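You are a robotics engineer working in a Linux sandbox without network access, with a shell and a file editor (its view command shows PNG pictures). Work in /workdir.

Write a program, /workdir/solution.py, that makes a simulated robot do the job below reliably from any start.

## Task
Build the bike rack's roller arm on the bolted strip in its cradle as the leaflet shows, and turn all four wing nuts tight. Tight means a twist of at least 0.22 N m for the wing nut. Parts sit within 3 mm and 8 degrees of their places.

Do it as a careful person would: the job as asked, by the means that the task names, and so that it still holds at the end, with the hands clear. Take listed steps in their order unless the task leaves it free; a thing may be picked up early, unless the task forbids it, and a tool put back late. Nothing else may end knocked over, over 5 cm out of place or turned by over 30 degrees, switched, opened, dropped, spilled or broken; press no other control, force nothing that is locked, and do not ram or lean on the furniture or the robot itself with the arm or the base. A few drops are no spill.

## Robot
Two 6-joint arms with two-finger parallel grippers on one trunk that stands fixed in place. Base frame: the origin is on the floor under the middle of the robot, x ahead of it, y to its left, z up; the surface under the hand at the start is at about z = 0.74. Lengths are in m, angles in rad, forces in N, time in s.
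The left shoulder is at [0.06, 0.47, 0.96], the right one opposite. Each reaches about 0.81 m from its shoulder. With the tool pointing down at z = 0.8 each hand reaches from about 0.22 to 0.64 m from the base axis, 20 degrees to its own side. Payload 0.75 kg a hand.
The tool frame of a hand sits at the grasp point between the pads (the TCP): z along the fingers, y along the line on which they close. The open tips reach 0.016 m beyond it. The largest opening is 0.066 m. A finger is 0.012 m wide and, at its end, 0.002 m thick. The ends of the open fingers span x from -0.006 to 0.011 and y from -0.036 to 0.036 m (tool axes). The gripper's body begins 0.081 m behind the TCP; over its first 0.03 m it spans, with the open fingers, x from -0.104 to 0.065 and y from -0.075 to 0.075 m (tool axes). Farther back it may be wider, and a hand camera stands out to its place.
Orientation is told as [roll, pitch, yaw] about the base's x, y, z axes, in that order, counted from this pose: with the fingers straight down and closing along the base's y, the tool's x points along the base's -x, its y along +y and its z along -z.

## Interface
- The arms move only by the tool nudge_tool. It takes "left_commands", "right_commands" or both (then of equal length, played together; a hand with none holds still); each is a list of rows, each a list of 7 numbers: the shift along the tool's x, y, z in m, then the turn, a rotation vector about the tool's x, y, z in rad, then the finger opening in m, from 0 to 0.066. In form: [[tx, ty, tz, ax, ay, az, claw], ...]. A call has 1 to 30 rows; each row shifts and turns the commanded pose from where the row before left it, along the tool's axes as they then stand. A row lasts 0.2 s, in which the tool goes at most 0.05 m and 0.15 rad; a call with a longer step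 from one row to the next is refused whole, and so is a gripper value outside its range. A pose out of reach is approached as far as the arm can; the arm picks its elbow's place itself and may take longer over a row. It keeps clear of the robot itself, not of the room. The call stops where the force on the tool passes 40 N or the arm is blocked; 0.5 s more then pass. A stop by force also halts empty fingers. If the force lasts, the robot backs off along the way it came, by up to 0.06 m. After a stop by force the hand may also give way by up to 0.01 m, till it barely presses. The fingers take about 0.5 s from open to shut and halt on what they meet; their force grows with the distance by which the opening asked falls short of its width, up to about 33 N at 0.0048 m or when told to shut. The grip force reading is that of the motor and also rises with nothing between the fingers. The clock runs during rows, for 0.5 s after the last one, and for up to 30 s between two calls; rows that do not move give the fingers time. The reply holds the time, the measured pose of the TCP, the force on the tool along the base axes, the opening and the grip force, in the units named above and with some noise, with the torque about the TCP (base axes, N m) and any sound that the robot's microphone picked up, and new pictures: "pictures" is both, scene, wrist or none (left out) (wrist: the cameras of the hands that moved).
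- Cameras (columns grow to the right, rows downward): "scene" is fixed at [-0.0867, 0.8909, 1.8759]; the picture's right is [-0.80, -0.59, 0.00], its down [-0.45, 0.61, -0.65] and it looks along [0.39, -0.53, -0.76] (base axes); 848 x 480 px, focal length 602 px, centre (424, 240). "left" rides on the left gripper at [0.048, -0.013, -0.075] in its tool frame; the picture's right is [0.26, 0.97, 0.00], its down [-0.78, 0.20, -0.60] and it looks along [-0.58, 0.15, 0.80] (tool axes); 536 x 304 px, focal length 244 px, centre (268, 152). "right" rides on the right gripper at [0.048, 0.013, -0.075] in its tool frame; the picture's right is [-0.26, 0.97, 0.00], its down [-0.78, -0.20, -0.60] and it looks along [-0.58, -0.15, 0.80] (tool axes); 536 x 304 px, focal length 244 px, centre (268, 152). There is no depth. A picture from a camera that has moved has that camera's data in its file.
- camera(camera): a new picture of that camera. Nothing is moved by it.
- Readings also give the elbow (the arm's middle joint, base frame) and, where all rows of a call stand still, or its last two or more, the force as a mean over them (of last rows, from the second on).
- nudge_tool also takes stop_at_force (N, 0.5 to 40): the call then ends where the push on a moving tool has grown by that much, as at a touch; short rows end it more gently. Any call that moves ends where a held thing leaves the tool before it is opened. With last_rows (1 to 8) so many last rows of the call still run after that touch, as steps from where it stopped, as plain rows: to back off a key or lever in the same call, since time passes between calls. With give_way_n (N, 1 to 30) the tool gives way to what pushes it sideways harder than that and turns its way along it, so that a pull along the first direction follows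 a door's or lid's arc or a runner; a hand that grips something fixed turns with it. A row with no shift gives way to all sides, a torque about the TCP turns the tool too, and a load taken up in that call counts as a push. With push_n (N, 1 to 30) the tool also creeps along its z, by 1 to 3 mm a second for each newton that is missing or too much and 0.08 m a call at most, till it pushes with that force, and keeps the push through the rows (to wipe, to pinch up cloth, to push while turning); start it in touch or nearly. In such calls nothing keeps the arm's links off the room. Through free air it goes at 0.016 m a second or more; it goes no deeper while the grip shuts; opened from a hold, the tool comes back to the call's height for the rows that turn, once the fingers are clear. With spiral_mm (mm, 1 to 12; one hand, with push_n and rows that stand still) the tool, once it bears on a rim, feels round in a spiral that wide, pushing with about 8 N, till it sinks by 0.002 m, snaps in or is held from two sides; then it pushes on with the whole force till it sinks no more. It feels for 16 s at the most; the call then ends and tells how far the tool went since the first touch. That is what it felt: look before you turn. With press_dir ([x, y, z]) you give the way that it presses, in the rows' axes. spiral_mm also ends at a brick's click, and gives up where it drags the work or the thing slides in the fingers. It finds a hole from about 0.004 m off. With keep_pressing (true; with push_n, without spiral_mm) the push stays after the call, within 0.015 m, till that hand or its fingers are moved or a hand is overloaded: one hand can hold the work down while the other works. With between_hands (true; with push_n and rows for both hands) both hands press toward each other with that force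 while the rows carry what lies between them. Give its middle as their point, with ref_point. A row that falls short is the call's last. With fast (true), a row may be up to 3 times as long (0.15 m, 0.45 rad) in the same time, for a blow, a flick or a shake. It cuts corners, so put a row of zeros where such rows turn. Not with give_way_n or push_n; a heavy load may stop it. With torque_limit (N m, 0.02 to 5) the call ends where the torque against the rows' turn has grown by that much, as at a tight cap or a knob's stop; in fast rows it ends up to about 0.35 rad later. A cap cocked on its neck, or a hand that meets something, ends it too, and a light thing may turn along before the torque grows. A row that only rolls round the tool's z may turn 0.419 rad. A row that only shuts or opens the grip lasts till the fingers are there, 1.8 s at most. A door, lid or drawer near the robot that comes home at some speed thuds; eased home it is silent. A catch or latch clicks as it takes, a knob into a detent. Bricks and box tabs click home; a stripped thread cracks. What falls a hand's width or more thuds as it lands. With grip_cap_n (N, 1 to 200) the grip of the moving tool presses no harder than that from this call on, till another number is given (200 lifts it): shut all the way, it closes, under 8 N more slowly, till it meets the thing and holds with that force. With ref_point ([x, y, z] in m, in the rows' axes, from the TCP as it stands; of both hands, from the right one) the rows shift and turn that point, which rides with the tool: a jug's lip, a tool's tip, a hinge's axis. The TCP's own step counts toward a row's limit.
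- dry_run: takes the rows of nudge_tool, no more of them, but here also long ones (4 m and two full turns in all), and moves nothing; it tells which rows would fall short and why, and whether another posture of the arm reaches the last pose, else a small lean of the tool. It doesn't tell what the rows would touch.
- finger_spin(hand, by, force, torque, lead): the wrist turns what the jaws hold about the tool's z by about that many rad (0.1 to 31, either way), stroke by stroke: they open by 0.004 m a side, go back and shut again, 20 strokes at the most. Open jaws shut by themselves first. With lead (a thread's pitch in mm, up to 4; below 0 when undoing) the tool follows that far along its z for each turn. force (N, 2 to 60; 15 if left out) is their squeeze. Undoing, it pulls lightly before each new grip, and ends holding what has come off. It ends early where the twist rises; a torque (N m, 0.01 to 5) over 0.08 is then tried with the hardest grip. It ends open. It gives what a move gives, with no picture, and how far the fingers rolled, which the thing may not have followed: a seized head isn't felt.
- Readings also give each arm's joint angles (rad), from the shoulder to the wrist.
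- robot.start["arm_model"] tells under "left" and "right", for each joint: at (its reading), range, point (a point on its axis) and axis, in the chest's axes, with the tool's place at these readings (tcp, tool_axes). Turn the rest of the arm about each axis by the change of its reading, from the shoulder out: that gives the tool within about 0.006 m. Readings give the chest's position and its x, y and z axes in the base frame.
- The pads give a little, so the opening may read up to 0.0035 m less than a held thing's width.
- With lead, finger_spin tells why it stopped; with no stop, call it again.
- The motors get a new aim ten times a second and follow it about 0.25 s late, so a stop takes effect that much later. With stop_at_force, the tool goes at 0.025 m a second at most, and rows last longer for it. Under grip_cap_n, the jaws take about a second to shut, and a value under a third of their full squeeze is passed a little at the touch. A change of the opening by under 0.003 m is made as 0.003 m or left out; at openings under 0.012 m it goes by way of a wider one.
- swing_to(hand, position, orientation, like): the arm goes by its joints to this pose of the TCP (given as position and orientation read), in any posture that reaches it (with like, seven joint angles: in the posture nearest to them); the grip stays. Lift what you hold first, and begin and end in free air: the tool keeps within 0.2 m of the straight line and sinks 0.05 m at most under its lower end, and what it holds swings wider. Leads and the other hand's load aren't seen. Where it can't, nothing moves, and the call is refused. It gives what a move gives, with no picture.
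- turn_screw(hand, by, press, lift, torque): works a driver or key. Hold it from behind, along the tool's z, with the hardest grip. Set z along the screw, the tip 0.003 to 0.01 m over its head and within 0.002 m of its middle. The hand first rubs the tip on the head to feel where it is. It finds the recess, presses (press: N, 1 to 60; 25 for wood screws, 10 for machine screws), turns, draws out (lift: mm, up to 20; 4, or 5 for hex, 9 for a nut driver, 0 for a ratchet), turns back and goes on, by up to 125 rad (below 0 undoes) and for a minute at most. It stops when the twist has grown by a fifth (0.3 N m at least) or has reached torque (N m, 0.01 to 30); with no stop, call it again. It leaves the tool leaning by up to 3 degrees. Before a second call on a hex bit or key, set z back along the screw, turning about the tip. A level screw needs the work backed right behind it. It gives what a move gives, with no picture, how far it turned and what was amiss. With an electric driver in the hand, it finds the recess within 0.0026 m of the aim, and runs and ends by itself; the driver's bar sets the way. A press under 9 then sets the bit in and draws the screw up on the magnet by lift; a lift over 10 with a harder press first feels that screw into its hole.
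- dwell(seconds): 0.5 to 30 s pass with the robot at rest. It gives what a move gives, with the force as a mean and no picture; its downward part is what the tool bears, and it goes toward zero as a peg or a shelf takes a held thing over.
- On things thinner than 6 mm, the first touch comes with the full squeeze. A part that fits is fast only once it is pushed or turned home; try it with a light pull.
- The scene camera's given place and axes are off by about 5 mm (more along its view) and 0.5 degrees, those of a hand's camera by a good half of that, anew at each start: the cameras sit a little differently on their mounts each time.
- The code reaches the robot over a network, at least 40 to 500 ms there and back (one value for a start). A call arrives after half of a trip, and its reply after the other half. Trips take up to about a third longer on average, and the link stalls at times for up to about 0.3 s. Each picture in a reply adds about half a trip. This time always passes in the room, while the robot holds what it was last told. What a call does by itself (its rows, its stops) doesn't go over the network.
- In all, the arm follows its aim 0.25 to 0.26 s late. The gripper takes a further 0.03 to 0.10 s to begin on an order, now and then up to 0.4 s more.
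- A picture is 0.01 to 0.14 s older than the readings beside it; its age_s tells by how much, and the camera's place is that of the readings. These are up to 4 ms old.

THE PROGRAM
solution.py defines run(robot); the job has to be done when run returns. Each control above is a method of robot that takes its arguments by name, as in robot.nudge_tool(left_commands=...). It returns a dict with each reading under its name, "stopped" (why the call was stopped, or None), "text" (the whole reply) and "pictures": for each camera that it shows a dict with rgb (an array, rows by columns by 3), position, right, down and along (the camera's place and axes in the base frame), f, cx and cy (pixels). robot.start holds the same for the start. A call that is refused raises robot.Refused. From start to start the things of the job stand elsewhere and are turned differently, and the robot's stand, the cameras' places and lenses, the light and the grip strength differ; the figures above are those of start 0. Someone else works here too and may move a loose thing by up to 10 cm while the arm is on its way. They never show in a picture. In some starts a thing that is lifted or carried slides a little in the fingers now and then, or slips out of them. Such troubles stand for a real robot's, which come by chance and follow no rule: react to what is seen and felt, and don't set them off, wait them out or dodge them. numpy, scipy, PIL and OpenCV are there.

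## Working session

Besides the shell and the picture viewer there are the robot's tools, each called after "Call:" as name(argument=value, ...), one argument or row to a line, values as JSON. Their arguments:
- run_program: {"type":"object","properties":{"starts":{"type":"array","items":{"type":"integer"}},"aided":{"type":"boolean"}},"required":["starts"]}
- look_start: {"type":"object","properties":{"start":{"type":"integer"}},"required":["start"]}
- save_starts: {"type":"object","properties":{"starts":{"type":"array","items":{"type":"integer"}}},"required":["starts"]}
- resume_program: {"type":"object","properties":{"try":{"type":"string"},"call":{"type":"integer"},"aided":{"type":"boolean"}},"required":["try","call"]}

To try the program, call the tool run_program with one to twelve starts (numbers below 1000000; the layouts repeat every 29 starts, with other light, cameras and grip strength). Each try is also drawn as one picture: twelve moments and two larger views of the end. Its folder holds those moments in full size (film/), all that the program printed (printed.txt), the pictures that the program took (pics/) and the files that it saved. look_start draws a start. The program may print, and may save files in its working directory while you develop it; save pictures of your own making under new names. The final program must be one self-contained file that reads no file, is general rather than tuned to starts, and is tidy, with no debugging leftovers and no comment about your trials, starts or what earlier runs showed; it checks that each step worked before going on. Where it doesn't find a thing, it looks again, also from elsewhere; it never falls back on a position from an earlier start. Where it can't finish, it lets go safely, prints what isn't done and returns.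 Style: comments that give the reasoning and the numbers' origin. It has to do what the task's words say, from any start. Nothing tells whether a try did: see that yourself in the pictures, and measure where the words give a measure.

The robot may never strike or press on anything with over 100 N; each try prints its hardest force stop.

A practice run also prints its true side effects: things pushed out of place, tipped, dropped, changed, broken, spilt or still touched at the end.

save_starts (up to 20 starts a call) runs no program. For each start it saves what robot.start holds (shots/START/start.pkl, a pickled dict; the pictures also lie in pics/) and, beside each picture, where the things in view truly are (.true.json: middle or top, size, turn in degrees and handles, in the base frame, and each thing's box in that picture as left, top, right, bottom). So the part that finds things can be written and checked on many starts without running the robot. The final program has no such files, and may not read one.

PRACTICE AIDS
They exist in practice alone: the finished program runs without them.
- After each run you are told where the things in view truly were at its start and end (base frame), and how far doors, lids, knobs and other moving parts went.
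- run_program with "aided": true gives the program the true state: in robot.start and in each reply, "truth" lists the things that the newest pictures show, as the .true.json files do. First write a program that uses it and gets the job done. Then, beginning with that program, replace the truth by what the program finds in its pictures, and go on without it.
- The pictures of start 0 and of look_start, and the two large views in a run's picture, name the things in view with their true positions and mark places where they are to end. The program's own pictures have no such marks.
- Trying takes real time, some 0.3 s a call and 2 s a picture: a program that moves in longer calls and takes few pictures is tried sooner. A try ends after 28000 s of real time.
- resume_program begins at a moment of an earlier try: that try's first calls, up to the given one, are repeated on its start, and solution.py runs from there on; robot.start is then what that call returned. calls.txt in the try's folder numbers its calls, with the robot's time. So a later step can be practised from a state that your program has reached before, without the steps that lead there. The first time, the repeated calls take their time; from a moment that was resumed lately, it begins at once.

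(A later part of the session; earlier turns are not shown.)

```bash
cd /workdir; cat src/06_fit.py src/07_parts.py src/08_world.py
```

```text
# ---------------------------------------------------------------- fitting a shape to edges in pictures

def spread(*rows):
    """The ways in which a pose is unsure: each row a turn vector and a shift of one standard deviation."""
    return np.array(rows, float).reshape(-1, 6)


def slide(size, ways=np.eye(3)[:2]):
    return np.c_[np.zeros((len(ways), 3)), size * np.array(ways)]


def twist(size, ways=(UP,)):
    return np.c_[size * np.array(ways), np.zeros((len(ways), 3))]


def moved(pose, change):
    return pose.turned(change[:3]).shifted(change[3:])


class Trace:
    """The edges that some pictures show across a body's contour, up to `reach` pixels to either side."""

    STEP = 0.5

    def __init__(self, body, views, reach, others=(), most=160):
        shape, pose = body.shape, body.pose
        self.offsets = np.arange(-reach, reach + 0.01, self.STEP)
        slopes, profiles, holes = [np.zeros((0, 6))], [np.zeros((0, len(self.offsets), 2))], [np.zeros(0, bool)]
        for view in views:
            eye = view.camera.p
            shown = shape.contour(pose.into(eye))
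            points = pose.out(shape.points[shown])
            keep = sample(view.free, view.project(points)) > 0.99
            for other in others:
                keep[keep] = ~other.hides(eye, points[keep] + 0.002 * unit(eye - points[keep]))
            shown = shown[keep]
            shown = shown[np.linspace(0, len(shown) - 1, min(most, len(shown))).astype(int)]
            points = pose.out(shape.points[shown])
            uv, local = view.project(points), view.camera.into(points)
            tangent = unit(view.project(points + 1e-4 * shape.along[shown] @ pose.R.T) - uv)
            across = tangent[:, ::-1] * [1, -1]
            line = uv[:, None] + across[:, None] * np.arange(-reach - 1, reach + 1.01, self.STEP)[:, None]
            colour = sum(sample(view.smooth, line + k * tangent[:, None]) for k in (-1.2, 0, 1.2)) / 3
            change, mean = colour[:, 4:] - colour[:, :-4], (colour[:, 4:] + colour[:, :-4]) / 2 + 10
            # Shading changes only the brightness, so a change of hue counts for more.
            hue = change - dot(change, unit(mean))[..., None] * unit(mean)
            size = np.sqrt(dot(change, change) + 8 * dot(hue, hue)) * (sample(view.free, line)[:, 2:-2] > 0.5)
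            profiles.append(np.dstack([size, size / norm(mean)]))
            slope = (np.c_[across, -dot(across, local[:, :2]) / local[:, 2]] * view.f / local[:, 2:]) @ view.camera.R.T
            slopes.append(np.c_[np.cross(points - pose.p, slope), slope])
            holes.append(shape.hole[shown])
        self.slope, self.hole, g = np.vstack(slopes), np.concatenate(holes), np.vstack(profiles)
        a, b, c, contrast = g[:, :-2, 0], g[:, 1:-1, 0], g[:, 2:, 0], g[:, 1:-1, 1]
        strength = np.where((b > a) & (b >= c), ramp(contrast, 0.025, 0.1) * (0.6 + 0.4 * ramp(contrast, 0.1, 0.5)), 0)
        place = self.offsets[1:-1] + self.STEP / 2 * np.clip((a - c) / (a - 2 * b + c - 1e-9), -1, 1)
        best = np.argsort(-strength, 1)[:, :2 + int(reach / 2)]
        self.place, self.strength = np.take_along_axis(place, best, 1), np.take_along_axis(strength, best, 1)

    def match(self, offsets, sigma):
        return self.strength * np.exp(-0.5 * ((self.place - offsets[..., None]) / sigma) ** 2)

    def scores(self, changes, sigma):
        """For many changes of pose: by how much the contour meets edges more than it would by chance."""
        table = self.match(self.offsets[:, None], sigma).max(-1).T
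        table = np.pad(table - table.mean(1, keepdims=True), ((0, 0), (1, 1)))
        cell = np.clip(np.round((changes @ self.slope.T - self.offsets[0]) / self.STEP) + 1, 0, table.shape[1] - 1)
        return table[np.arange(len(table)), cell.astype(int)].sum(-1)


class Fit:
    """A body's pose fitted to pictures. `unsure` holds the ways in which the first guess may be off
    (see slide and twist); `share` tells how much of the contour in view lies on edges."""

    def __init__(self, body, views, unsure, others=(), tries=1500, stages=3):
        unsure = np.vstack(unsure)
        self.shape, amounts = body.shape, np.zeros(len(unsure))
        self.pose, self.share, self.count, self.doubt = body.pose, 0.0, 0, unsure.T @ unsure
        distance = min(norm(view.camera.p - body.pose.p) for view in views)
        size = norm(unsure[:, 3:]).max() + min(body.shape.radius, 0.04) * norm(unsure[:, :3]).max()
        reach = int(np.clip(2.2 * size * views[0].f / distance, 4, 22))
        for stage in range(stages):
            trace = Trace(Body(self.shape, self.pose), views, reach, others)
            self.count = len(trace.slope)
            if self.count < 8:
                return
            slope, step, sigma = trace.slope @ unsure.T, np.zeros(len(unsure)), max(1.0, reach / 8)
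            if stage == 0:
                guesses = np.random.default_rng(0).normal(size=(tries, len(unsure))) * 1.2
                guesses[0] = 0
                score = trace.scores(guesses @ unsure, 1.3 * sigma) - 0.005 * self.count * dot(guesses, guesses)
                steps = guesses[np.argsort(-score)[:4]]
            else:
                steps = step[None]
            # Mean shift: each point is drawn to the edges near it. Neighbouring points err alike,
            # so against the first guess each counts as good to 1.5 pixels only.
            for width in (1.3 * sigma, sigma, sigma, 0.8 * sigma, 0.8 * sigma):
                match = trace.match(steps @ slope.T, width)
                weight = match.max(-1) / 1.5 ** 2
                target = (match ** 2 * trace.place).sum(-1) / ((match ** 2).sum(-1) + 1e-30)
                matrix = np.einsum("hn,ni,nj->hij", weight, slope, slope) + np.eye(len(unsure))
                steps = np.linalg.solve(matrix, ((weight * target) @ slope - amounts)[..., None])[..., 0]
            met = trace.match(steps @ slope.T, max(0.9, 0.6 * sigma)).max(-1)
            best = (met.mean(-1) - 0.005 * dot(steps + amounts, steps + amounts)).argmax()
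            amounts += steps[best]
            self.pose, self.share = moved(self.pose, steps[best] @ unsure), met[best].mean()
            self.doubt = unsure.T @ np.linalg.inv(matrix[best]) @ unsure
            reach = max(4, reach // 2)
        self.off = norm(amounts)


# ---------------------------------------------------------------- the parts

class Kind:
    """A kind of part, with its hole along z and its origin in the middle. `width` is what the fingers span.
    The sizes are those measured in close pictures; `bevel` is what its rounded edges take off the visible length."""

    def __init__(self, name, width, length, sides=24, bevel=0.0006, shape=None):
        self.name, self.width, self.length, self.sides = name, width, length, sides
        end = length / 2 - bevel
        self.shape = shape or Shape([prism(width / 2, -end, end, sides)],
                                    [((0, 0, way * length / 2), 0.0043, way) for way in (1, -1)], 0.003)
        self.skin = np.vstack([solid.skin(0.008) for solid in self.shape.solids])


WING = np.array([(7.0, -8.8), (10.7, -8.7), (19.5, 1.7), (19.0, 8.2), (15.7, 10.2), (11.3, 8.0), (6.7, -1.0)]) / 1000
NUT = Kind("wing nut", 0.039, 0.022, sides=2, shape=Shape(
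    [prism(0.0078, -0.011, -0.0016)] + [Solid([[x, way * y, z] for y, z in WING for x in (-0.0015, 0.0015)]) for way in (1, -1)],
    [((0, 0, -0.011), 0.0042, -1), ((0, 0, -0.0016), 0.0042, 1)], 0.0015))
WASHER = Kind("washer", 0.024, 0.005)
ROLLER = Kind("roller", 0.035, 0.06)
PULLEY = Kind("pulley", 0.05, 0.014)
SHORT = Kind("short spacer", 0.0353, 0.028, sides=8, bevel=0.0003)
LONG = Kind("long spacer", 0.0353, 0.071, sides=8, bevel=0.0003)

BOLT_TIP = BOLT_TOP + 0.004             # a part first touches the bolt's rounded end here
STRIP_SEEN = np.outer(STRIP / 2 + [0.0004, 0.0004, 0], (-1, 1))      # the bright wood seems a little larger than it is
STRIP_SHAPE = Shape([box(*STRIP_SEEN)],
                    [((0, y, way * STRIP[2] / 2), 0.0043, way) for y in BOLT_Y for way in (1, -1)], 0.006)


def bolt_site(index):
    """One bolt with the strip near it; the origin is the bolt's top."""
    foot = STRIP_TOP - BOLT_TOP
    strip = box(STRIP_SEEN[0], STRIP_SEEN[1] - BOLT_Y[index], (foot - STRIP[2], foot))
    bolts = [prism(0.00385, foot, 0, at=(0, y - BOLT_Y[index])) for y in BOLT_Y]
    return Shape([strip] + bolts, [((0, y - BOLT_Y[index], foot), 0.0048, 1) for y in BOLT_Y],
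                 [0.005] + [0.002 if k == index else 0.005 for k in range(4)], within=0.19)


BOLT_SITES = [bolt_site(index) for index in range(4)]


def fixture_shape(fixture, kinds):
    return [box(*np.c_[centre - half, centre + half]) for owner, kind, centre, half in BLOCKS if owner == fixture and kind in kinds]


BOLTED_SHAPE = Shape(fixture_shape(CRADLE, ["strip"]) + [prism(0.004, STRIP_TOP, BOLT_TIP, 12, (0, y)) for y in BOLT_Y], spacing=0.006)
CRADLE_SHAPE = Shape(fixture_shape(CRADLE, ["plate", "stop"]), spacing=0.006)
REST_SHAPE = Shape(fixture_shape(SPARE, ["stop"]), spacing=0.006)
BOARD_SHAPE = Shape(fixture_shape(LEFT_BOARD, ["plate"]) + [prism(0.003, BOARD_TOP, z, 12, (x, y)) for x, y, z in PEGS],
                    spacing=[0.006] + [0.002] * len(PEGS))
# The leaflet is an A3 sheet on a tent-shaped stand; its origin is under the middle of its lower edge.
LEAFLET_SHAPE = Shape([Solid([[x, y, z] for x, z in ((0, TABLE), (0.135, 1.0), (0.2, TABLE)) for y in (-0.21, 0.21)])], spacing=0.008)
# The plate that carries the arms, and the arms' turrets.
STAND_SHAPE = Shape([box((-0.3, 0.195), (-0.62, 0.62), (0.7, 0.84))] + [prism(0.09, 0.84, 1.0, 12, (0.06, y)) for y in (-0.47, 0.47)], spacing=1)
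HAND_BULK = Shape([box((-0.11, 0.07), (-0.08, 0.08), (-0.24, 0.02))], spacing=1)

# What goes on which bolt, step by step as the leaflet shows.
STACKING = [[(WASHER, 0), (WASHER, 3), (SHORT, 2)],
            [(ROLLER, 0), (ROLLER, 3), (PULLEY, 2)],
            [(WASHER, 0), (WASHER, 3), (SHORT, 2)],
            [(LONG, 1)]]


class Part(Body):
    def __init__(self, kind, pose):
        super().__init__(kind.shape, pose)
        self.kind = kind
        self.score, self.views = 1.0, []        # how well it was recognised, and in which views
        self.failures = 0


# ---------------------------------------------------------------- the world and moves through it

def hand_skin():
    """Points all over one finger (shut, on the +y side) and over the rest of the left hand, in the tool's axes."""
    blade, knuckle = (Solid(hull) for hull in finger_hulls(0)[:2])
    fine, coarse = blade.skin(0.0035), blade.skin(0.008)
    finger = np.vstack([fine[fine[:, 2] > -0.008], coarse[coarse[:, 2] <= -0.008], knuckle.skin(0.011)])
    rail = box((-0.026, 0.026), (-0.075, 0.075), (-0.1, -0.079))
    bracket = box((-0.106, -0.028), (-0.024, 0.024), (-0.135, -0.095))
    camera = box((0.026, 0.065), (-0.025, -0.001), (-0.095, -0.068))
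    body = np.vstack([solid.skin(0.011) for solid in (rail, bracket, camera)] + [prism(0.042, -0.23, -0.11, 12).skin(0.025)])
    return finger, body


FINGER_SKIN, PALM_SKIN = hand_skin()
SAFE_HEIGHT = 0.915         # above this, nothing but the leaflet is in the way


def hand_points(arm, opening, held=None):
    """The hand's points, and the margin for each: none at the fingertips, 7 mm where the model is rough."""
    finger = FINGER_SKIN + [0, opening / 2, 0]
    points = np.vstack([finger, finger * [1, -1, 1], PALM_SKIN * [1, arm.sign, 1]])
    margin = np.interp(points[:, 2], [-0.08, -0.04, 0.005], [0.007, 0.004, 0.0])
    if held is None:
        return points, margin
    return np.vstack([points, held.pose.out(held.kind.skin)]), np.r_[margin, np.zeros(len(held.kind.skin))]


def backed(pose, distance):
    """A tool pose drawn back along its fingers."""
    return pose.shifted(-np.asarray(distance)[..., None] * pose.z)


def parking(arm):
    """Out of the other arm's way, near its own shoulder."""
    return Pose((0.25, 0.45 * arm.sign, 1.05), TOOL_DOWN)


class World:
    """What is known to stand where."""

    def __init__(self, arms, bench):
        self.arms, self.bench = arms, bench
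        self.bolted = Body(BOLTED_SHAPE, bench.frame(CRADLE))
        self.cradle = Body(CRADLE_SHAPE, bench.frame(CRADLE))
        self.rest = Body(REST_SHAPE, bench.frame(SPARE))
        self.top_strip = Body(STRIP_SHAPE, bench.frame(SPARE).shifted([0, 0, 0.7685]))
        self.boards = [Body(BOARD_SHAPE, bench.frame(board)) for board in (LEFT_BOARD, RIGHT_BOARD)]
        self.others = [Body(STAND_SHAPE, Pose())]
        self.loose = []
        self.stacks = [[] for _ in BOLT_Y]
        self.strip_on = False

    def bodies(self, but=()):
        found = [self.bolted, self.cradle, self.rest, self.top_strip] + self.boards + self.others + self.loose + sum(self.stacks, [])
        return [body for body in found if body not in but]

    def bolt(self, index):
        """The pose of a bolt's top."""
        return self.bolted.pose @ Pose((0, BOLT_Y[index], BOLT_TOP))

    def seat(self, index, kind):
        """The height at which the next part's underside comes to rest. A nut first rests 3 mm down, on the thread's start."""
        return BOLT_TOP - 0.003 if kind is NUT else STRIP_TOP + sum(part.kind.length for part in self.stacks[index])

    def floor(self, points):
        """The height of the table or board under points."""
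        on_board = np.any([(np.abs(board.pose.into(points)[..., :2]) < (0.14, 0.0625)).all(-1) for board in self.boards], 0)
        return np.where(on_board, BOARD_TOP, TABLE)

    def clearance(self, arm, poses, opening, held=None, but=(), cap=0.03):
        """For each tool pose, the least distance between the hand (with what it holds) and anything else."""
        points, margin = hand_points(arm, opening, held)
        flat = poses.out(points).reshape(-1, 3)
        gap = np.minimum(flat[:, 2] - TABLE, cap)
        for body in self.bodies(but) + [Body(HAND_BULK, other.pose) for other in self.arms if other is not arm]:
            gap = np.minimum(gap, body.gap(flat, cap))
        return (gap.reshape(-1, len(points)) - margin).min(1)

    def is_clear(self, arm, path):
        """Whether a path of motor angles keeps 15 mm from everything, or at least draws away from tight ends."""
        fine = np.vstack([np.linspace(a, b, 3, endpoint=False) for a, b in zip(path[:-1], path[1:])] + [path[-1:]])
        poses = arm.true_pose(fine)
        gaps = self.clearance(arm, poses, arm.width, arm.held)
        gone = np.r_[0, np.cumsum(norm(np.diff(poses.p, axis=0)))]
        wanted = np.minimum(np.minimum(gaps[0] + 0.2 * gone, gaps[-1] + 0.2 * (gone[-1] - gone)), 0.015)
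        return (gaps > wanted - 0.002).all()

    def raised(self, arm, pose):
        """The motor angles along the straight way up from a pose, until the hand is over the bolts."""
        rise = max(SAFE_HEIGHT - pose.out(hand_points(arm, arm.width, arm.held)[0])[:, 2].min(), 0)
        heights = np.linspace(0, rise, int(rise / 0.025) + 2)
        return np.clip(arm.motors_for(pose.shifted(heights[:, None] * UP)), JOINT_LOW - 0.12, JOINT_HIGH + 0.05)

    def go(self, arm, goal):
        """Takes the tool to a pose: directly if that way is clear, else up, across and down."""
        direct = arm.joint_path(arm.q, arm.motors_for(goal))
        legs = [direct]
        if not self.is_clear(arm, np.vstack([arm.q, direct])):
            up, down = self.raised(arm, arm.pose), self.raised(arm, goal)[::-1]
            for pull in np.arange(0, 0.91, 0.15):
                # Leaning the shoulder back lifts the hand; the bend fades out toward both ends.
                across = arm.joint_path(up[-1], down[0])
                across = np.linspace(up[-1], down[0], len(across) + 1 + int(20 * pull))
                across[:, 1] = np.maximum(across[:, 1] - pull * np.sin(np.linspace(0, np.pi, len(across))) ** 0.7, JOINT_LOW[1])
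                if self.is_clear(arm, across):
                    break
            else:
                raise Trouble("no clear way for the arm")
            legs = [leg[1:] for leg in (up, across, down) if np.abs(leg[-1] - leg[0]).max() > 1e-4]
        for leg in legs:
            stopped = arm.follow(leg)
            if stopped:
                raise Trouble(f"the {arm.side} arm was stopped on its way: {stopped}")

    def park(self, arm):
        if norm(arm.pose.p - parking(arm).p) > 0.04:
            self.go(arm, parking(arm))
```

```bash
cd /workdir; cat src/09_plan.py; cat t17.py
```

```text
# ---------------------------------------------------------------- choosing grasps

PAD_X = 0.003           # the middle of the fingertips, along the tool's x
NO_WAY = np.inf         # the cost of what can't be done


def pad_margin(points):
    """How far inside a fingertip's outline points of the tool's axes lie."""
    x, back = points[..., 0], 0.0157 - points[..., 2]
    return np.min([back, 0.008 + 0.2 * back - x, x + 0.0016 + 0.36 * back], 0)


class Grasps:
    """All ways to hold a kind of part, as tool poses in the part's axes. The fingers always close across the
    hole's axis, so that the hole stays free; a nut is held by its wing tips. A `style` is a lean of the fingers
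    against that axis with a place of the pads on the part. Turns of the part multiply each style."""

    def __init__(self, kind):
        end = kind.length / 2
        if kind is NUT:
            holds = [(0.0045, depth, 0.0) for depth in (0.0145, 0.013, 0.0115, 0.01, 0.0085, 0.007)]
        elif end < 0.01:
            holds = [(0.0, 0.0135, 0.3), (0.0, 0.0105, 0.0)]
        else:
            upper = max(end - 0.014, 0.0)
            holds = [(upper, 0.002, 0.0), (upper, 0.008, 0.15), (upper, 0.0115, 0.6), (end - 0.008, 0.008, 0.35)]
        leans = np.radians(np.arange(-105, 106, 7.5))
        lean, height, depth, cost = np.array([(a, *hold) for a in leans for hold in holds]).T
        tool = about(1, -lean) @ TOOL_DOWN
        self.styles = Pose(height[:, None] * UP - apply(tool, np.c_[0 * depth + PAD_X, 0 * depth, depth]), tool)
        if kind is NUT:     # a nut on its side has one wing raised by 19 degrees, and the fingers may close level
            turns = about(2, np.add.outer([0, np.pi], [-0.33, -0.17, 0, 0.17, 0.33]).ravel())
        else:
            turns = about(2, np.arange(kind.sides) * 2 * np.pi / kind.sides)
            turns = np.vstack([turns, about(0, np.pi) @ turns])
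        self.style, which = (index.ravel() for index in np.indices((len(lean), len(turns))))
        self.turn = turns[which]
        self.poses = Pose(np.zeros(3), self.turn) @ self.styles[self.style]
        self.cost = cost[self.style]
        if kind is NUT:
            tips = [[0, way * 0.0193, z] for way in (1, -1) for z in (0.003, 0.005, 0.007)]
            margin = pad_margin(self.poses.inv().out(tips)).reshape(-1, 2, 3).max(2).min(1)
            self.cost = np.where(margin > 0.0008, 300 * np.maximum(0.0035 - margin, 0) + 0.5 * np.abs(self.turn[:, 0, 1]), NO_WAY)


GRASPS = {kind: Grasps(kind) for kind in (WASHER, ROLLER, PULLEY, SHORT, LONG, NUT)}


def opening_for(kind):
    return min(kind.width + 0.012, OPEN)


def lean_of(poses):
    return angle_between(poses.z, -UP)


def reach_cost(arm, poses, rise):
    """What it costs an arm to work at these poses and to rise from them: nothing while its joints are well inside their limits."""
    low, high = (arm.inverse(poses.shifted(height * UP)) - arm.error[:6] for height in (0, rise))
    room = np.minimum(joint_room(low), joint_room(high) + 0.08)
    smooth = np.abs(high - low)[..., 3] < 0.9
    return np.where((room > 0.02) & smooth, 4 * np.maximum(0.22 - room, 0), NO_WAY)


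def table_options(arm, kind, pose):
    """The grasps that an arm can reach on a part lying at this pose, with a first cost for each."""
    grasps = GRASPS[kind]
    index = np.flatnonzero((grasps.poses.z @ pose.R[2] < -0.5) & (grasps.cost < NO_WAY))
    tools = pose @ grasps.poses[index]
    cost = reach_cost(arm, tools, 0.1) + 0.8 * lean_of(tools) ** 2 + 2 * tools.R[:, 2, 1] ** 2 + grasps.cost[index]
    cost[arm.room(backed(tools, 0.045)) < 0] = NO_WAY
    return index[cost < NO_WAY], cost[cost < NO_WAY]


def resting(kind, foot, turned):
    """The pose of a part with these axes that touches a level surface, its middle over a point of it."""
    return Pose(foot - (kind.shape.corners @ turned[2]).min() * UP, turned)


class Move:
    """A part, the arm and the grasp (its number) that take it, and the pose at which it is put down (None: on the bolt)."""

    def __init__(self, cost, part=None, arm=None, grasp=None, stop=None):
        self.cost, self.part, self.arm, self.grasp, self.stop = cost, part, arm, grasp, stop


class Planner:
    """Weighs the ways to get a part of one kind from where it lies onto a bolt."""

    def __init__(self, world, kind, index):
        self.world, self.kind, self.index, self.grasps = world, kind, index, GRASPS[kind]
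        self.style_cost = functools.cache(lambda arm, style: self.setting(arm, self.grasps.styles[style], 4)[0])
        self.least_cost = functools.cache(lambda arm: self.hovers(arm, self.grasps.styles[:, None])[1].min(1))

    def hovers(self, arm, grasp):
        """The tool poses that hold the part over the bolt, all round it, with a first cost for each."""
        bolt = self.world.bolt(self.index).p
        tools = Pose((*bolt[:2], BOLT_TIP + self.kind.length / 2), about(2, np.arange(48) * np.pi / 24)) @ grasp
        # The camera has to look down at the strip to tell where the bolt is. A nut needs the best of views, as it sits on the tip only.
        sight = (tools.R @ arm.mount.z)[..., 2]
        cost = reach_cost(arm, tools.shifted(-0.008 * UP), 0.045) + 0.35 * lean_of(tools) ** 2 + 4 * np.maximum(sight + 0.35, 0)
        return tools, np.where((self.kind is NUT) & (lean_of(tools) > 0.7), NO_WAY, cost)

    def setting(self, arm, grasp, tries=8):
        """The best way to set the part, held by this grasp, on the bolt: its cost, the tool's axes, and the height
        to which the part's underside can be lowered."""
        world, kind = self.world, self.kind
        seat = world.seat(self.index, kind)
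        tools, cost = self.hovers(arm, grasp)
        drops = np.linspace(0, BOLT_TIP - seat, int((BOLT_TIP - seat) / 0.007) + 2)
        best = (NO_WAY, None, None)
        for k in np.argsort(cost)[:2 * tries:2]:
            if cost[k] >= best[0]:
                break
            down = tools[k].shifted(-drops[:, None] * UP)
            gap = np.minimum(world.clearance(arm, down, opening_for(kind)), world.clearance(arm, down, kind.width))
            free = np.logical_and.accumulate((gap > 0.003) & (arm.room(down) > 0)).sum()
            if free and drops[free - 1] >= min(0.018, drops[-1]):
                fall = drops[-1] - drops[free - 1]
                total = cost[k] + 15 * max(fall - 0.02, 0)
                if total < best[0]:
                    best = (total, tools.R[k], seat + fall)
        return best

    def crowding(self, arm, part, tools):
        """The cost of what stands near the hand at these poses on a part, and on its way to them."""
        world, count, wide = self.world, len(tools.p), opening_for(part.kind)
        cost = np.where(world.clearance(arm, tools, wide, but=[part]) > -0.0008, 0.0, NO_WAY)
        # The fingertips may touch the table. With the hand 4 mm higher, what is left near it stands beside it.
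        lifted = tools.shifted(0.004 * UP)
        gap = np.full(count, 0.01)
        for poses, opening, but in ((lifted, wide, []), (lifted, part.kind.width, [part]), (backed(lifted, 0.015), wide, []),
                                    (backed(lifted, 0.04), wide, []), (lifted.shifted(0.02 * UP), wide, [part])):
            live = np.flatnonzero((cost < NO_WAY) & (gap > 0.0012))
            if len(live):
                gap[live] = np.minimum(gap[live], world.clearance(arm, poses[live], opening, but=but))
        return np.where(gap > 0.0012, cost + 250 * np.maximum(0.004 - gap, 0), NO_WAY)

    def direct(self, arm, part, limit):
        """The cheapest grasp on a part that also sets it on the bolt. The dear checks are made in order of promise."""
        index, cost = table_options(arm, self.kind, part.pose)
        style = self.grasps.style[index]
        bound = cost + self.least_cost(arm)[style]
        order, best = np.argsort(bound), Move(limit)
        for first in range(0, min(len(order), 800), 20):
            batch = order[first:first + 20]
            batch = batch[bound[batch] < best.cost]
            if len(batch) == 0:
                break
            for k, crowded in zip(batch, self.crowding(arm, part, part.pose @ self.grasps.poses[index[batch]])):
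                if bound[k] + crowded < best.cost and cost[k] + crowded + self.style_cost(arm, style[k]) < best.cost:
                    best = Move(cost[k] + crowded + self.style_cost(arm, style[k]), part, arm, index[k])
        return best

    def onward(self, pose):
        """A first cost of taking the part from this pose to the bolt."""
        options = [(arm, *table_options(arm, self.kind, pose)) for arm in self.world.arms]
        return min((cost + self.least_cost(arm)[self.grasps.style[index]]).min(initial=NO_WAY) for arm, index, cost in options)

    def stops(self):
        """Poses on the free table in front of the cradle at which a part can be put down, with the cost of going on from there."""
        world, kind, stops = self.world, self.kind, []
        points = world.cradle.pose.out([[x, y, TABLE + 0.005] for x in (-0.11, -0.16) for y in np.arange(-0.3, 0.31, 0.05)])
        gaps = np.min([body.gap(points, 0.1) for body in world.bodies()], 0)
        for foot in points[gaps > kind.shape.radius * 0.6 + 0.035] - 0.005 * UP:
            yaws = about(2, np.arange(12) * np.pi / 6)
            if kind is NUT:
                # A nut's weight is so low that it falls onto its foot from a tilt of up to 45 degrees.
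                onward = min(self.onward(resting(kind, foot, yaw)) for yaw in yaws[:6:2])
                stops += [(onward + extra, resting(kind, foot, yaw @ about(1, tilt)))
                          for yaw in yaws for tilt, extra in ((0, 0), (0.25, 0.05), (0.5, 0.2), (np.pi / 2, 2.0))]
            else:
                turns = [yaws[0]] + [yaw @ about(0, np.pi / 2) for yaw in yaws[:6] if kind.length > kind.width]
                stops += [(self.onward(pose), pose) for pose in (resting(kind, foot, turned) for turned in turns)]
        return sorted(stops, key=lambda stop: stop[0])

    def detour(self, arm, part, limit):
        """The cheapest move of a part to a place on the table from which the job goes on well."""
        kind, grasps, best = self.kind, self.grasps, Move(limit)
        index, cost = table_options(arm, kind, part.pose)
        index, cost = index[np.argsort(cost)[:500]], np.sort(cost)[:500]
        if len(index) == 0:
            return best
        cost = cost + self.crowding(arm, part, part.pose @ grasps.poses[index])
        # Only the style matters for putting down, so the cheapest grasp of each will do.
        pick, pick_cost = np.zeros(len(grasps.styles.p), int), np.full(len(grasps.styles.p), NO_WAY)
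        for k in np.argsort(-cost):
            pick[grasps.style[index[k]]], pick_cost[grasps.style[index[k]]] = index[k], cost[k]
        for onward, pose in self.stops:
            if onward + 1.2 + pick_cost.min() >= best.cost:
                break
            down, down_cost = table_options(arm, kind, pose)
            # Putting down needs less care than taking, so it counts half.
            total = onward + 1.2 + pick_cost[grasps.style[down]] + 0.5 * (down_cost - grasps.cost[down])
            batch = np.argsort(total)[:12]
            batch = batch[total[batch] < best.cost]
            if len(batch):
                total = total[batch] + 0.5 * self.crowding(arm, Part(kind, pose), pose.shifted(0.002 * UP) @ grasps.poses[down[batch]])
                if total.min() < best.cost:
                    put = down[batch[total.argmin()]]
                    take = pick[grasps.style[put]]
                    best = Move(total.min(), part, arm, take, pose @ Pose(R=grasps.turn[put] @ grasps.turn[take].T))
        return best

    def plan(self, parts):
        """Chooses one of these parts, an arm and a grasp. If no arm can bring it to the bolt well in one go,
        it also chooses a pose on the table at which the part is to be put down first."""
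        best = Move(NO_WAY)
        for way, good_enough in ((self.direct, 2.5), (self.detour, 0)):
            for part, arm in sorted(((part, arm) for part in parts for arm in self.world.arms),
                                    key=lambda pair: norm(pair[0].pose.p - pair[1].shoulder)):
                move = way(arm, part, best.cost - part.failures)
                if move.part:
                    best, move.cost = move, move.cost + part.failures
            if best.cost < good_enough:
                break
        return best
from off import *
import sys
for s in map(int,sys.argv[1:]):
    arms,B,V,T=cal(s,False); W=World(arms,B); W.loose=[Part(KINDS[r[0]],Pose(r[1],r[2])) for r in pickle.load(open('cache/ref%d.pkl'%s,'rb'))]
    W.others.append(Body(LEAFLET_SHAPE,Pose(*pickle.load(open('cache/found%d.pkl'%s,'rb'))[1]))); out=[]; t0=time.time()
    for kind,i in sum(STACKING,[])+[(NUT,i) for i in(0,3,1,2)]:
        if kind is NUT: W.top_strip.pose=W.bolted.pose.shifted([0,0,.8575])
        for k in range(3):
            P=Planner(W,kind,i); m=P.plan([p for p in W.loose if p.kind is kind])
            if m.part is None: out.append(f'{kind.name} {i} NO PLAN'); break
            g=GRASPS[kind]; tool=m.part.pose@g.poses[m.grasp]; msg=f'{kind.name[:5]}{i} {m.arm.side[0]} c{m.cost:.1f} @{m.part.pose.p[:2].round(2)} t{np.degrees(np.arccos(m.part.pose.z[2])):.0f} pl{np.degrees(lean_of(tool)):.0f}'
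            if m.stop:
                tl=np.degrees(np.arccos(m.stop.z[2])); m.part.pose=m.stop
                if kind is NUT and tl<45: m.part.pose=resting(NUT,m.stop.p*[1,1,0]+TABLE*UP,axes(UP,m.stop.R[:,1]))
                if kind is not NUT or m.cost>2.8: out.append(msg+f' ->t{tl:.0f} l{np.degrees(lean_of(m.stop@g.poses[m.grasp])):.0f}')
                continue
            W.loose.remove(m.part); c,R,low=P.setting(m.arm,g.styles[g.style[m.grasp]])
            if m.cost>2.2: out.append(msg+f' set{c:.1f} l{np.degrees(np.arccos(-R[2,2])):.0f}')
            m.part.pose=Pose((*W.bolt(i).p[:2],W.seat(i,kind)+kind.length/2)); W.stacks[i].append(m.part); break
    print(s,f'{time.time()-t0:.0f}s','; '.join(out),flush=True)
```

```bash
cd /workdir; cat src/10_find.py; cat exp/common.py exp/log.py; cat off.py
```

```text
# ---------------------------------------------------------------- finding things

def evidence(view, kind):
    """How much each pixel looks like this kind of part. The limits are those of the parts' tints against the
    table's in many pictures: nylon and steel are grey, plywood is striped, the roller yellower, the pulley red."""
    if kind is PULLEY:
        return ramp(-view.green, 0.1, 0.25)
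    if kind is ROLLER:
        return ramp(view.green, 0.003, 0.022) * ramp(-view.blue, -0.3, -0.18)
    texture = blur(norm(np.dstack(np.gradient(np.log(blur(view.rgb, 0.5).mean(2) + 6)))), 1.5)
    busy = ramp(texture / np.percentile(texture[view.free > 0], 30), 1.9, 4.8)
    if kind is WASHER:
        return ramp(view.light, 0.1, 0.35) * ramp(view.blue, 0.38, 0.5) * ramp(-view.blue, -0.85, -0.75)
    if kind is NUT:
        return np.maximum(busy, ramp(view.light, 0.1, 0.35)) * ramp(view.blue, 0.2, 0.4) * ramp(-view.blue, -0.85, -0.74)
    return busy * ramp(-view.blue, -0.5, -0.38) * ramp(view.green, -0.08, -0.04)


def interior(kind):
    """Points that fill a part, short of its faces."""
    points = np.random.default_rng(0).uniform(-1, 1, (6000, 3)) * np.abs(kind.shape.corners).max(0)
    return points[np.min([solid.gap(points) for solid in kind.shape.solids], 0) < -0.0008][:60]


INTERIORS = {kind: interior(kind) for kind in GRASPS}


def guesses(kind, foot):
    """The poses in which a part may be met over a point of a board or of the table."""
    yaws = about(2, np.arange(12) * np.pi / 6)
    turns = [yaws[0]]
    if kind is NUT:     # upright; on the side of its hub and one wing; on both wing tips; with these down over a board's edge
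        turns = [*yaws[:6]] + [yaw @ about(1, tilt) @ about(2, roll) for yaw in yaws
                               for tilt, roll in ((np.pi / 2, -0.33), (np.pi / 2, 0.33), (2.04, 0), (2.4, 0))]
    if kind in (SHORT, PULLEY):         # leaning on a peg or on a board's edge
        turns += [yaw @ about(1, 0.35) for yaw in yaws[::2]]
    if kind in (SHORT, ROLLER, LONG):
        turns += [yaw @ about(0, np.pi / 2) for yaw in yaws[:6]]
    poses = [resting(kind, foot, turned) for turned in turns]
    return poses + [poses[0].shifted(0.008 * UP)] * (kind in (WASHER, PULLEY))          # on a peg's collar


class Search:
    """Finds loose parts in some views: first by their colours, where all views agree, then by their edges."""

    def __init__(self, world, views):
        self.world, self.views = world, views
        self.evidence = functools.cache(lambda view, kind: evidence(view, kind).astype(np.float32))
        fixed = [body for body in world.bodies() if body not in world.boards + world.loose]
        self.open = {}
        for view in views:
            covered = np.any([view.covers(body) for body in fixed], 0)
            # The boards' own edges and pegs would pass for parts.
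            plates, pegs = (np.any([view.outline(board.pose.out(solid.corners)) for board in world.boards
                                    for solid in BOARD_SHAPE.solids[which]], 0) for which in (slice(1), slice(1, None)))
            doubtful = (grown(plates, 3) & grown(~plates, 3)) | grown(pegs, 1)
            self.open[view] = view.free * ~grown(covered, 3) * np.where(doubtful, 0.1, 1).astype(np.float32)

    def agreement(self, kind, points, views):
        """The mean evidence for points; near views count most, and what few views see counts less."""
        total = weights = 0
        for view in views:
            uv = view.project(points)
            weight = sample(self.open[view], uv) * np.minimum((0.33 / norm(points - view.camera.p)) ** 3, 1.5)
            total, weights = total + weight * sample(self.evidence(view, kind), uv), weights + weight
        return total / (weights + 0.15)

    def spots(self, kind, middle, reach):
        """Places that may hold such a part, the likeliest first."""
        step = 0.004
        cells = np.stack(np.meshgrid(*[np.arange(-r, r, step) for r in reach], 0.0, indexing="ij"), -1)[:, :, 0] + [*middle[:2], 0]
        height = 0.753 if kind is NUT else 0.757 if kind.length < 0.02 else 0.762
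        score = blur(self.agreement(kind, cells + height * UP, self.views), 0.2 * kind.width / step)
        # The table begins 0.25 m in front of the cradle; what lies on the floor beyond it is of no account.
        score[self.world.cradle.pose.into(cells)[..., 0] < -0.235] = 0
        peaks = (score > 0.2) & (score >= cv2.dilate(score, np.ones((7, 7), np.uint8)))
        return cells[peaks][np.argsort(-score[peaks])] + height * UP

    def nearest(self, point, count=5):
        seen = [view for view in self.views if sample(self.open[view], view.project(point + 0.01 * CORNERS)).mean() > 0.5]
        return sorted(seen, key=lambda view: norm(view.camera.p - point))[:count]

    def judge(self, kind, fit, views):
        """From 0 to 1: edges along the contour, the right colour inside, and resting on something."""
        colour = self.agreement(kind, fit.pose.out(INTERIORS[kind]), views).mean()
        skin = fit.pose.out(kind.skin)
        under = (skin[:, 2] - self.world.floor(skin)).min()
        return fit.share * ramp(colour, 0.15, 0.65) ** 0.5 * (1 - 0.5 * ramp(-under, 0.002, 0.008) - 0.5 * ramp(under, 0.009, 0.02))

    def part_at(self, kind, spot, others):
        """The part of this kind that best explains the views round a spot."""
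        views = self.nearest(spot)
        if not views:
            return None
        foot = np.r_[spot[:2], self.world.floor(spot)]
        shifts = np.array([[x, y, 0] for x in np.linspace(-1, 1, 9) for y in np.linspace(-1, 1, 9)]) * 0.45 * kind.shape.radius
        starts = []
        for pose in guesses(kind, foot):
            fill = self.agreement(kind, pose.out(INTERIORS[kind]) + shifts[:, None], views).mean(1)
            starts.append((fill.max(), pose.shifted(shifts[fill.argmax()])))
        starts.sort(key=lambda start: -start[0])
        unsure = [slide(0.004), slide(0.002, [UP]), twist(0.16), twist(0.12, np.eye(3)[:2])]
        fits = [Fit(Part(kind, pose), views, unsure, others, 1000, 1) for _, pose in starts[:30 if kind is NUT else 7]]
        fits.sort(key=lambda fit: -self.judge(kind, fit, views))
        fits = [Fit(Part(kind, fit.pose), views, [0.6 * way for way in unsure], others, 500, 2) for fit in fits[:4]]
        best = max(fits, key=lambda fit: self.judge(kind, fit, views))
        part = Part(kind, best.pose)
        part.score, part.views = self.judge(kind, best, views), views
        return part

    def parts(self, wanted, middle, reach, known=()):
        """Up to the wanted number of each kind. Those that are easiest to tell come first; each then hides what is behind it."""
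        found = []
        for kinds in ((PULLEY,), (WASHER,), (ROLLER, LONG, SHORT), (NUT,)):
            taken, rivals = list(known) + found, []
            for kind in kinds:
                spots = [spot for spot in self.spots(kind, middle, reach) if all(part.gap(spot[None], 1)[0] > 0.003 for part in taken)]
                rivals += [self.part_at(kind, spot, taken) for spot in spots[:2 * wanted[kind] + 4 if wanted[kind] else 0]]
            for part in sorted(filter(None, rivals), key=lambda part: -part.score):
                inside = part.pose.out(INTERIORS[part.kind])
                apart = all((other.gap(inside, 1) < 0).mean() < 0.1 and norm(other.pose.p - part.pose.p) > 0.015 for other in list(known) + found)
                if part.score > 0.3 and apart and sum(other.kind is part.kind for other in found) < wanted[part.kind]:
                    found.append(part)
        return found


def find_leaflet(world, views):
    """The leaflet's stand, from its white face against the table in front of it and beside it."""
    white = [blur(ramp(view.light, 0.1, 0.35) * ramp(view.blue, 0.3, 0.45), 2) for view in views]
    face = [[0.52 * h, y, TABLE + h] for h in (0.012, 0.05, 0.1) for y in np.linspace(-0.2, 0.2, 7)]
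    ground = [[-0.012, y, TABLE] for y in np.linspace(-0.2, 0.2, 7)] + [[0.52 * h, y, TABLE + h] for h in (0.012, 0.05, 0.1) for y in (-0.225, 0.225)]

    def contrast(places):
        points = Pose(places * [1, 1, 0], about(2, places[:, 2])).out(face + ground)
        total = weights = 0
        for view, image in zip(views, white):
            uv = view.project(points)
            total, weights = total + sample(image * view.free, uv), weights + sample(view.free, uv)
        mean = total / (weights + 0.3)
        return mean[:, :len(face)].mean(1) - mean[:, len(face):].mean(1)

    place = world.bench.places[CRADLE] + [0.25, 0, 0]
    for span in ([0.15, 0.4, 0.45], [0.03, 0.05, 0.1]):
        places = place + np.stack(np.meshgrid(*[np.linspace(-s, s, 17) for s in span]), -1).reshape(-1, 3)
        score = contrast(places)
        place = places[score.argmax()]
    if score.max() < 0.25:
        raise Trouble("the leaflet is not to be seen")
    return Body(LEAFLET_SHAPE, Pose(place * [1, 1, 0], about(2, place[2])))


def look_pose(arm, target, facing, distance, tilt=0.0):
    """A tool pose that shows a point clear of the fingers, which is 19 degrees from the middle of the picture.
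    The tool leans outward as far as its reach needs, and stays above the bolts."""
    ray = arm.mount.R @ unit([0, -0.336, 1])
    outward = np.cross(unit((target - arm.shoulder) * [1, 1, 0]), UP)
    for lean in np.arange(0, 0.7, 0.05):
        tool = turn(lean * outward) @ about(2, facing) @ about(1, -tilt) @ TOOL_DOWN
        pose = Pose(target - tool @ (distance * ray + arm.mount.p), tool)
        if arm.room(pose) > 0.02 and pose.p[2] > 0.925:
            return pose
    return None


def survey(arms):
    """Calibrates both arms on the fixtures, and gives the world with the views that were taken of it."""
    bench, views = Bench(arms), []

    def visit(arm, poses):
        taken = []
        for pose in filter(None, poses):
            if arm.swing(pose):
                raise Trouble(f"the {arm.side} arm was stopped while looking round")
            taken.append(look(arm))
        arm.swing(parking(arm))
        return taken

    for arm in arms:
        arm.swing(parking(arm))
    # Nothing is known yet, so the first looks are from over the leaflet's height. Their many wrist poses tell its offsets apart.
    for arm in arms:
        own = visit(arm, [Pose((x, arm.sign * y, 1.05), about(2, arm.sign * facing) @ about(1, -tilt) @ TOOL_DOWN)
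                          for x, y, facing, tilt in ((0.3, 0.22, 0, 0), (0.42, 0.22, 0, 0), (0.46, 0.42, 0, 0.2),
                                                     (0.33, 0.48, -0.9, 0), (0.45, 0.45, -1.57, 0), (0.4, 0.2, 1.2, 0))])
        bench.mounts[arm] = fit_mount(arm, own)
        bench.rough_wrist(arm, own)
        views += own
    bench.locate(views)
    bench.adjust(views, (10, 6, 3, 2))
    # Closer looks at each peg board and at each half of the cradle, placed from the cradle's middle.
    for arm in arms:
        views += visit(arm, [look_pose(arm, np.r_[bench.places[CRADLE, :2] + (x, arm.sign * y), 0.755], arm.sign * facing, 0.29, tilt)
                             for x, y, facing, tilt in ((-0.165, 0.39, 0, 0), (-0.025, 0.39, 0, 0), (0.115, 0.39, 0, 0),
                                                        (0.05, 0.48, -1.5, 0), (-0.05, 0.27, -1.5, 0), (-0.1, 0.36, 1.0, 0.2),
                                                        (0.02, 0.22, 0, -0.15), (0.03, 0.16, -0.8, 0.1), (0.02, 0.03, -0.4, 0.2))])
    bench.adjust(views, (5, 3, 2))
    # Only these views show the strips' ends well, so the fixtures are sought once more.
    bench.locate(views)
    if bench.adjust(views, (10, 6, 3, 2)) < 0.8:
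        raise Trouble("the pictures do not agree on where the fixtures are")
    world = World(arms, bench)
    world.others.append(find_leaflet(world, views))
    return world, views
def look_pose(a,T,head,dist,tilt0,zmin=0.925):
    ray=a.mount.R@unit([0,(70-152)/243.9,1])
    for tilt in np.arange(tilt0,0.9,0.05):
        for extra in np.arange(0,0.7,0.05):
            out=heading(np.arctan2(*(T-a.shoulder)[1::-1]))
            R=turn(np.cross(out,UP)*extra)@about(2,head)@about(1,-tilt)@TOOL_DOWN
            P=Pose(T-dist*R@ray-R@a.mount.p,R)
            if a.room(P)>0.02 and P.p[2]>zmin: return P
        break
def snap(a):
    a.send(a.still(1),pictures='wrist'); return View(a,a.reply['pictures'][a.side])
def park(a): a.swing(Pose((0.25,0.45*a.sign,1.05),TOOL_DOWN))
def survey(robot,more=True):
    arms=[Arm(robot,s) for s in('left','right')]
    for a in arms: park(a)
    B=Bench(arms); V=[]
    for a in arms:
        s=a.sign; v=[]; a.send(a.still(1))
        for x,y,h,lean in((.3,.22,0,0),(.42,.22,0,0),(.46,.42,0,.2),(.33,.48,-.9,0),(.45,.45,-1.57,0),(.40,.2,1.2,0)):
            a.swing(Pose((x,y*s,1.05),about(2,h*s)@about(1,-lean)@TOOL_DOWN)); v.append(snap(a))
        park(a); B.mounts[a]=fit_mount(a,v); B.rough_wrist(a,v); V+=v
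    B.locate(V); B.adjust(V,(10,6,3,2)); xc,yc,_=B.places[0]
    for a in arms if more else ():
        s=a.sign
        W=[((xc-.025+dx,yc+s*.39),0,0) for dx in(-.14,0,.14)]+[((xc+dx,yc+s*dy),-s*1.5,0) for dx,dy in((.05,.48),(-.05,.27))]+[((xc-.1,yc+s*.36),s*1.0,.2),((xc+.02,yc+s*.22),0,-.15),((xc+.03,yc+s*.16),-s*.8,.1),((xc+.02,yc+s*.03),-s*.4,.2)]
        for t,h,tilt in W:
            P=look_pose(a,np.array([*t,.755]),h,0.29,tilt)
            if P is None: continue
            a.swing(P); V.append(snap(a))
        park(a)
    print('fit',round(B.adjust(V,(5,3,2)),2),B.places[0])
    return arms,B,V
def all_truth(robot):
    T={}
    for n,k,r in robot.log:
        for t in r.get('truth',[]): T[(t['name'],tuple(t['centre']))]=t
    return list(T.values())
def mine(B,T):
    """truth frame -> my frame, from the fixtures"""
    names={'bolted strip':0,'top strip':1,'left peg board':2,'right peg board':3}
    P=np.array([[*t['centre'][:2],*B.places[names[t['name']],:2]] for t in T if t['name'] in names])
    a,b=P[:,:2]-P[:,:2].mean(0),P[:,2:]-P[:,2:].mean(0)
    ang=np.arctan2((a[:,0]*b[:,1]-a[:,1]*b[:,0]).sum(),(a*b).sum()); R=about(2,ang)
    return Pose(np.r_[P[:,2:].mean(0),0]-R@np.r_[P[:,:2].mean(0),0],R)
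def save_state(arms,B,V,G=None):
    pickle.dump(dict(places=B.places,bleed=B.bleed,errors=[a.error for a in arms],G=(G.p,G.R) if G else None),open('state.pkl','wb'))
def mm(v): return np.round(np.array(v)*1e3,1)
def restore(robot,path):
    S=pickle.load(open(path,'rb'))
    st=pickle.load(open('/workdir/shots/%s/start.pkl'%path.split('_start')[1].split('/')[0],'rb'))
    now=robot.start; robot.start=st
    arms=[Arm(robot,s) for s in('left','right')]; robot.start=now
    for a,e in zip(arms,S['errors']): a.error=e; a.read(now); a.opening=a.width if a.width>.06 or a.squeeze<3 else 0
    B=Bench(arms); B.places=S['places']; B.bleed=S['bleed']
    return arms,B,Pose(*S['G'])
def near(robot,G,name,p):
    for n,k,r in robot.log[::-1]:
        c=[t for t in r.get('truth',[]) if t['name']==name and norm((G.out(t['centre'])-p)[:2])<.035]
        if c:
            t=min(c,key=lambda t:norm(G.out(t['centre'])-p)); return G.out(t['centre']),t
    return None,None
def tell(a,tag,ref):
    print(tag,'tcp',mm(a.pose.p-ref),'F',a.force,'w',mm(a.width),a.squeeze,a.reply['stopped'] or '')
def extra(a):
    return [l for l in a.reply['text'].split('\n') if not l.startswith(('left_','right_','time_s','chest'))]
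def nut(a,G,b,tag,name='wing nut'):
    snap(a); c,t=near(a.robot,G,name,b)
    if c is None: print(tag,'none'); return
    print(tag,'| part',mm(c-b),'tilt',t['tilt'],'yaw',t['yaw'],'| tcp',mm(a.pose.p-b),'F',a.force,'Tz',a.torque[2],'w',mm(a.width)); return c
def why(a): print('   ',[l[:230] for l in extra(a) if 'joints allow' not in l],a.reply['time_s'])
def fork(a,G,b,lean,strokes,step=.4,limit=.15,depth=.009):
    out=heading(np.arctan2(*(b-a.shoulder)[1::-1]))
    z=turn(np.cross(out,UP)*lean)@-UP
    tip=np.array([.003,0,.016])
    for k in range(strokes):
        c,t=near(a.robot,G,'wing nut',b); yaw=np.radians(t['yaw'])
        C=[axes(z,np.cross(heading(yaw+j*np.pi),UP)) for j in(0,1)]
        at=c+[0,0,-.011+depth]
        P=[Pose(at-R@[0,0,.016],R) for R in C]; sp=[a.motors_for(p)[5] for p in P]
        j=min((0,1),key=lambda j:sp[j] if sp[j]>-2.85 else 9); P=P[j]
        a.opening=.027; a.line(a.pose.shifted(-.03*a.pose.z)); a.swing(P.shifted(-.025*z)); a.line(P,step=.008); a.settle(P,.001)
        n=int((2.85-a.q[5])/step)
        a.send([[0,0,0,0,0,step,a.opening]]*n,torque_limit=limit); s=a.reply['stopped']
        nut(a,G,b,'stroke %.1f %.1f'%(sp[j],a.q[5]))
        if s: print(s[:100])
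        a.send([[0,0,0,0,0,-.3,a.opening]])


import pickle, time, traceback
np.set_printoptions(precision=4, suppress=True, linewidth=200)
class Logged:
    def __init__(s, robot):
        s.r = robot; s.start = robot.start; s.Refused = robot.Refused; s.log = [('start', {}, robot.start)]
    def __getattr__(s, name):
        def call(**kw):
            r = getattr(s.r, name)(**kw); s.log.append((name, kw, r)); return r
        return call
    def dump(s): pickle.dump(s.log, open('log.pkl', 'wb'))
def run(robot):
    robot = Logged(robot)
    try: main(robot)
    except Exception: traceback.print_exc(); print(traceback.format_exc())
    finally: robot.dump()
def truth(reply, name): return [t for t in reply.get('truth', []) if t['name'] == name]
# offline harness: rebuilds arms and views from a log
import pickle,glob,time
for f in sorted(glob.glob('/workdir/src/*.py')): exec(compile(open(f).read(),f,'exec'))
from dev import tile
np.set_printoptions(precision=4,suppress=True,linewidth=190)
class Fake: pass
def replay(d):
    L=pickle.load(open(d+'/log.pkl','rb')); r=Fake(); r.start=L[0][2]
    arms=[Arm(r,s) for s in('left','right')]; V=[]; T={}
    for i,(n,kw,rep) in enumerate(L):
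        if 'left_position' in rep:
            for a in arms: a.read(rep)
        for t in rep.get('truth',[]): T[(t['name'],tuple(t['centre']))]=t
        for a in arms:
            if i and a.side in rep.get('pictures',{}):
                v=View(a,rep['pictures'][a.side]); v.call=i; v.truth=rep.get('truth'); V.append(v)
    return L,arms,V,list(T.values())
def wire(im,v,P,col=(255,0,255),s=1,closed=True):
    if (v.camera.into(P)[:,2]<.01).any(): return
    cv2.polylines(im,[np.round(((v.project(P)+.5)*s-.5)*16).astype(np.int32)],closed,col,1,cv2.LINE_AA,4)
def dots(im,uv,col=(255,0,255),s=1):
    for u in uv: cv2.circle(im,tuple(np.round((u+.5)*s-.5).astype(int)),0,col,-1)
def load(d,state):
    """views of a resumed run, with the calibration of an earlier one"""
    S=pickle.load(open(state+'/state.pkl','rb')); L=pickle.load(open(d+'/log.pkl','rb'))
    r=Fake(); r.start=pickle.load(open('/workdir/shots/%d/start.pkl'%(int(state.split('_start')[1])),'rb'))
    arms=[Arm(r,s) for s in('left','right')]; V=[]
    for a,e in zip(arms,S['errors']): a.error=e
    for i,(n,kw,rep) in enumerate(L):
        if 'left_position' in rep:
            for a in arms: a.read(rep)
        for a in arms:
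            if i and a.side in rep.get('pictures',{}):
                v=View(a,rep['pictures'][a.side]); v.call=i; v.truth=rep.get('truth'); V.append(v)
    B=Bench(arms); B.places=S['places']; B.bleed=S['bleed']
    return arms,B,Pose(*S['G']),V
def show(v,bodies,at,half=40,s=4,cols=((255,0,255),(0,255,0),(0,255,255))):
    c=np.round(v.project(at)).astype(int); M=np.float32([[s,0,-(c[0]-half)*s+(s-1)/2],[0,s,-(c[1]-half)*s+(s-1)/2]])
    im=cv2.warpAffine(np.ascontiguousarray(v.rgb),M,(2*half*s,2*half*s),flags=cv2.INTER_CUBIC)
    for k,b in enumerate(bodies):
        uv=v.project(b.pose.out(b.shape.points[b.shape.contour(b.pose.into(v.camera.p))]))
        for u in uv[sample(v.free,uv)>.5]: cv2.circle(im,tuple(np.round(M@[*u,1]).astype(int)),1 if s>3 else 0,cols[k%len(cols)],-1)
    return np.ascontiguousarray(im[::-1,::-1])
def mm(v): return np.round(np.array(v)*1e3,1)
KINDS={'nylon washer':WASHER,'rack roller':ROLLER,'short spacer':SHORT,'long spacer':LONG,'rope pulley':PULLEY,'wing nut':NUT}
def survey_dir(s): return glob.glob('/workdir/runs/01[789]_start%d'%s)[0]
def cal(s,pics=True):
    """calibrated survey of layout s: arms, bench, views, truth (centres in my frame)"""
    d=survey_dir(s); S=pickle.load(open(d+'/state.pkl','rb')); c='/workdir/cache/%d.pkl'%s
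    import os
    if not os.path.exists(c):
        L,arms,V,T=replay(d); B=Bench(arms); B.places=S['places']; B.bleed=S['bleed']
        for a,e in zip(arms,S['errors']): a.error=e
        for v in V: v.update()
        B.adjust(V,(3,2),arms=False,moved=())
        for a in arms: a.robot=None; a.reply=None
        G=Pose(*S['G'])
        for t in T: t['true']=t['centre']; t['centre']=G.out(t['centre'])
        os.makedirs('/workdir/cache',exist_ok=True)
        pickle.dump(dict(T=T,views=[(v.arm.side,v.width,v.q,v.play,v.rgb,v.f,v.centre) for v in V],start={k:v for k,v in L[0][2].items()}),open(c,'wb'))
    C=pickle.load(open(c,'rb')); r=Fake(); r.start=C['start']; arms=[Arm(r,x) for x in('left','right')]
    for a,e in zip(arms,S['errors']): a.error=e; a.q=a.motors_for(Pose((0.27,0.47*a.sign,1.05),TOOL_DOWN))
    B=Bench(arms); B.places=S['places']; B.bleed=S['bleed']; V=[]
    for side,w,q,play,rgb,f,c in C['views'] if pics else ():
        a=arms[side=='right']; cam=a.forward(q)@a.mount; a.width=w
        v=View(a,dict(position=cam.p,along=cam.z,down=cam.R[:,1],rgb=rgb,f=f,cx=c[0]+.5,cy=c[1]+.5)); v.play=play; v.update(); V.append(v)
    return arms,B,V,C['T']
```

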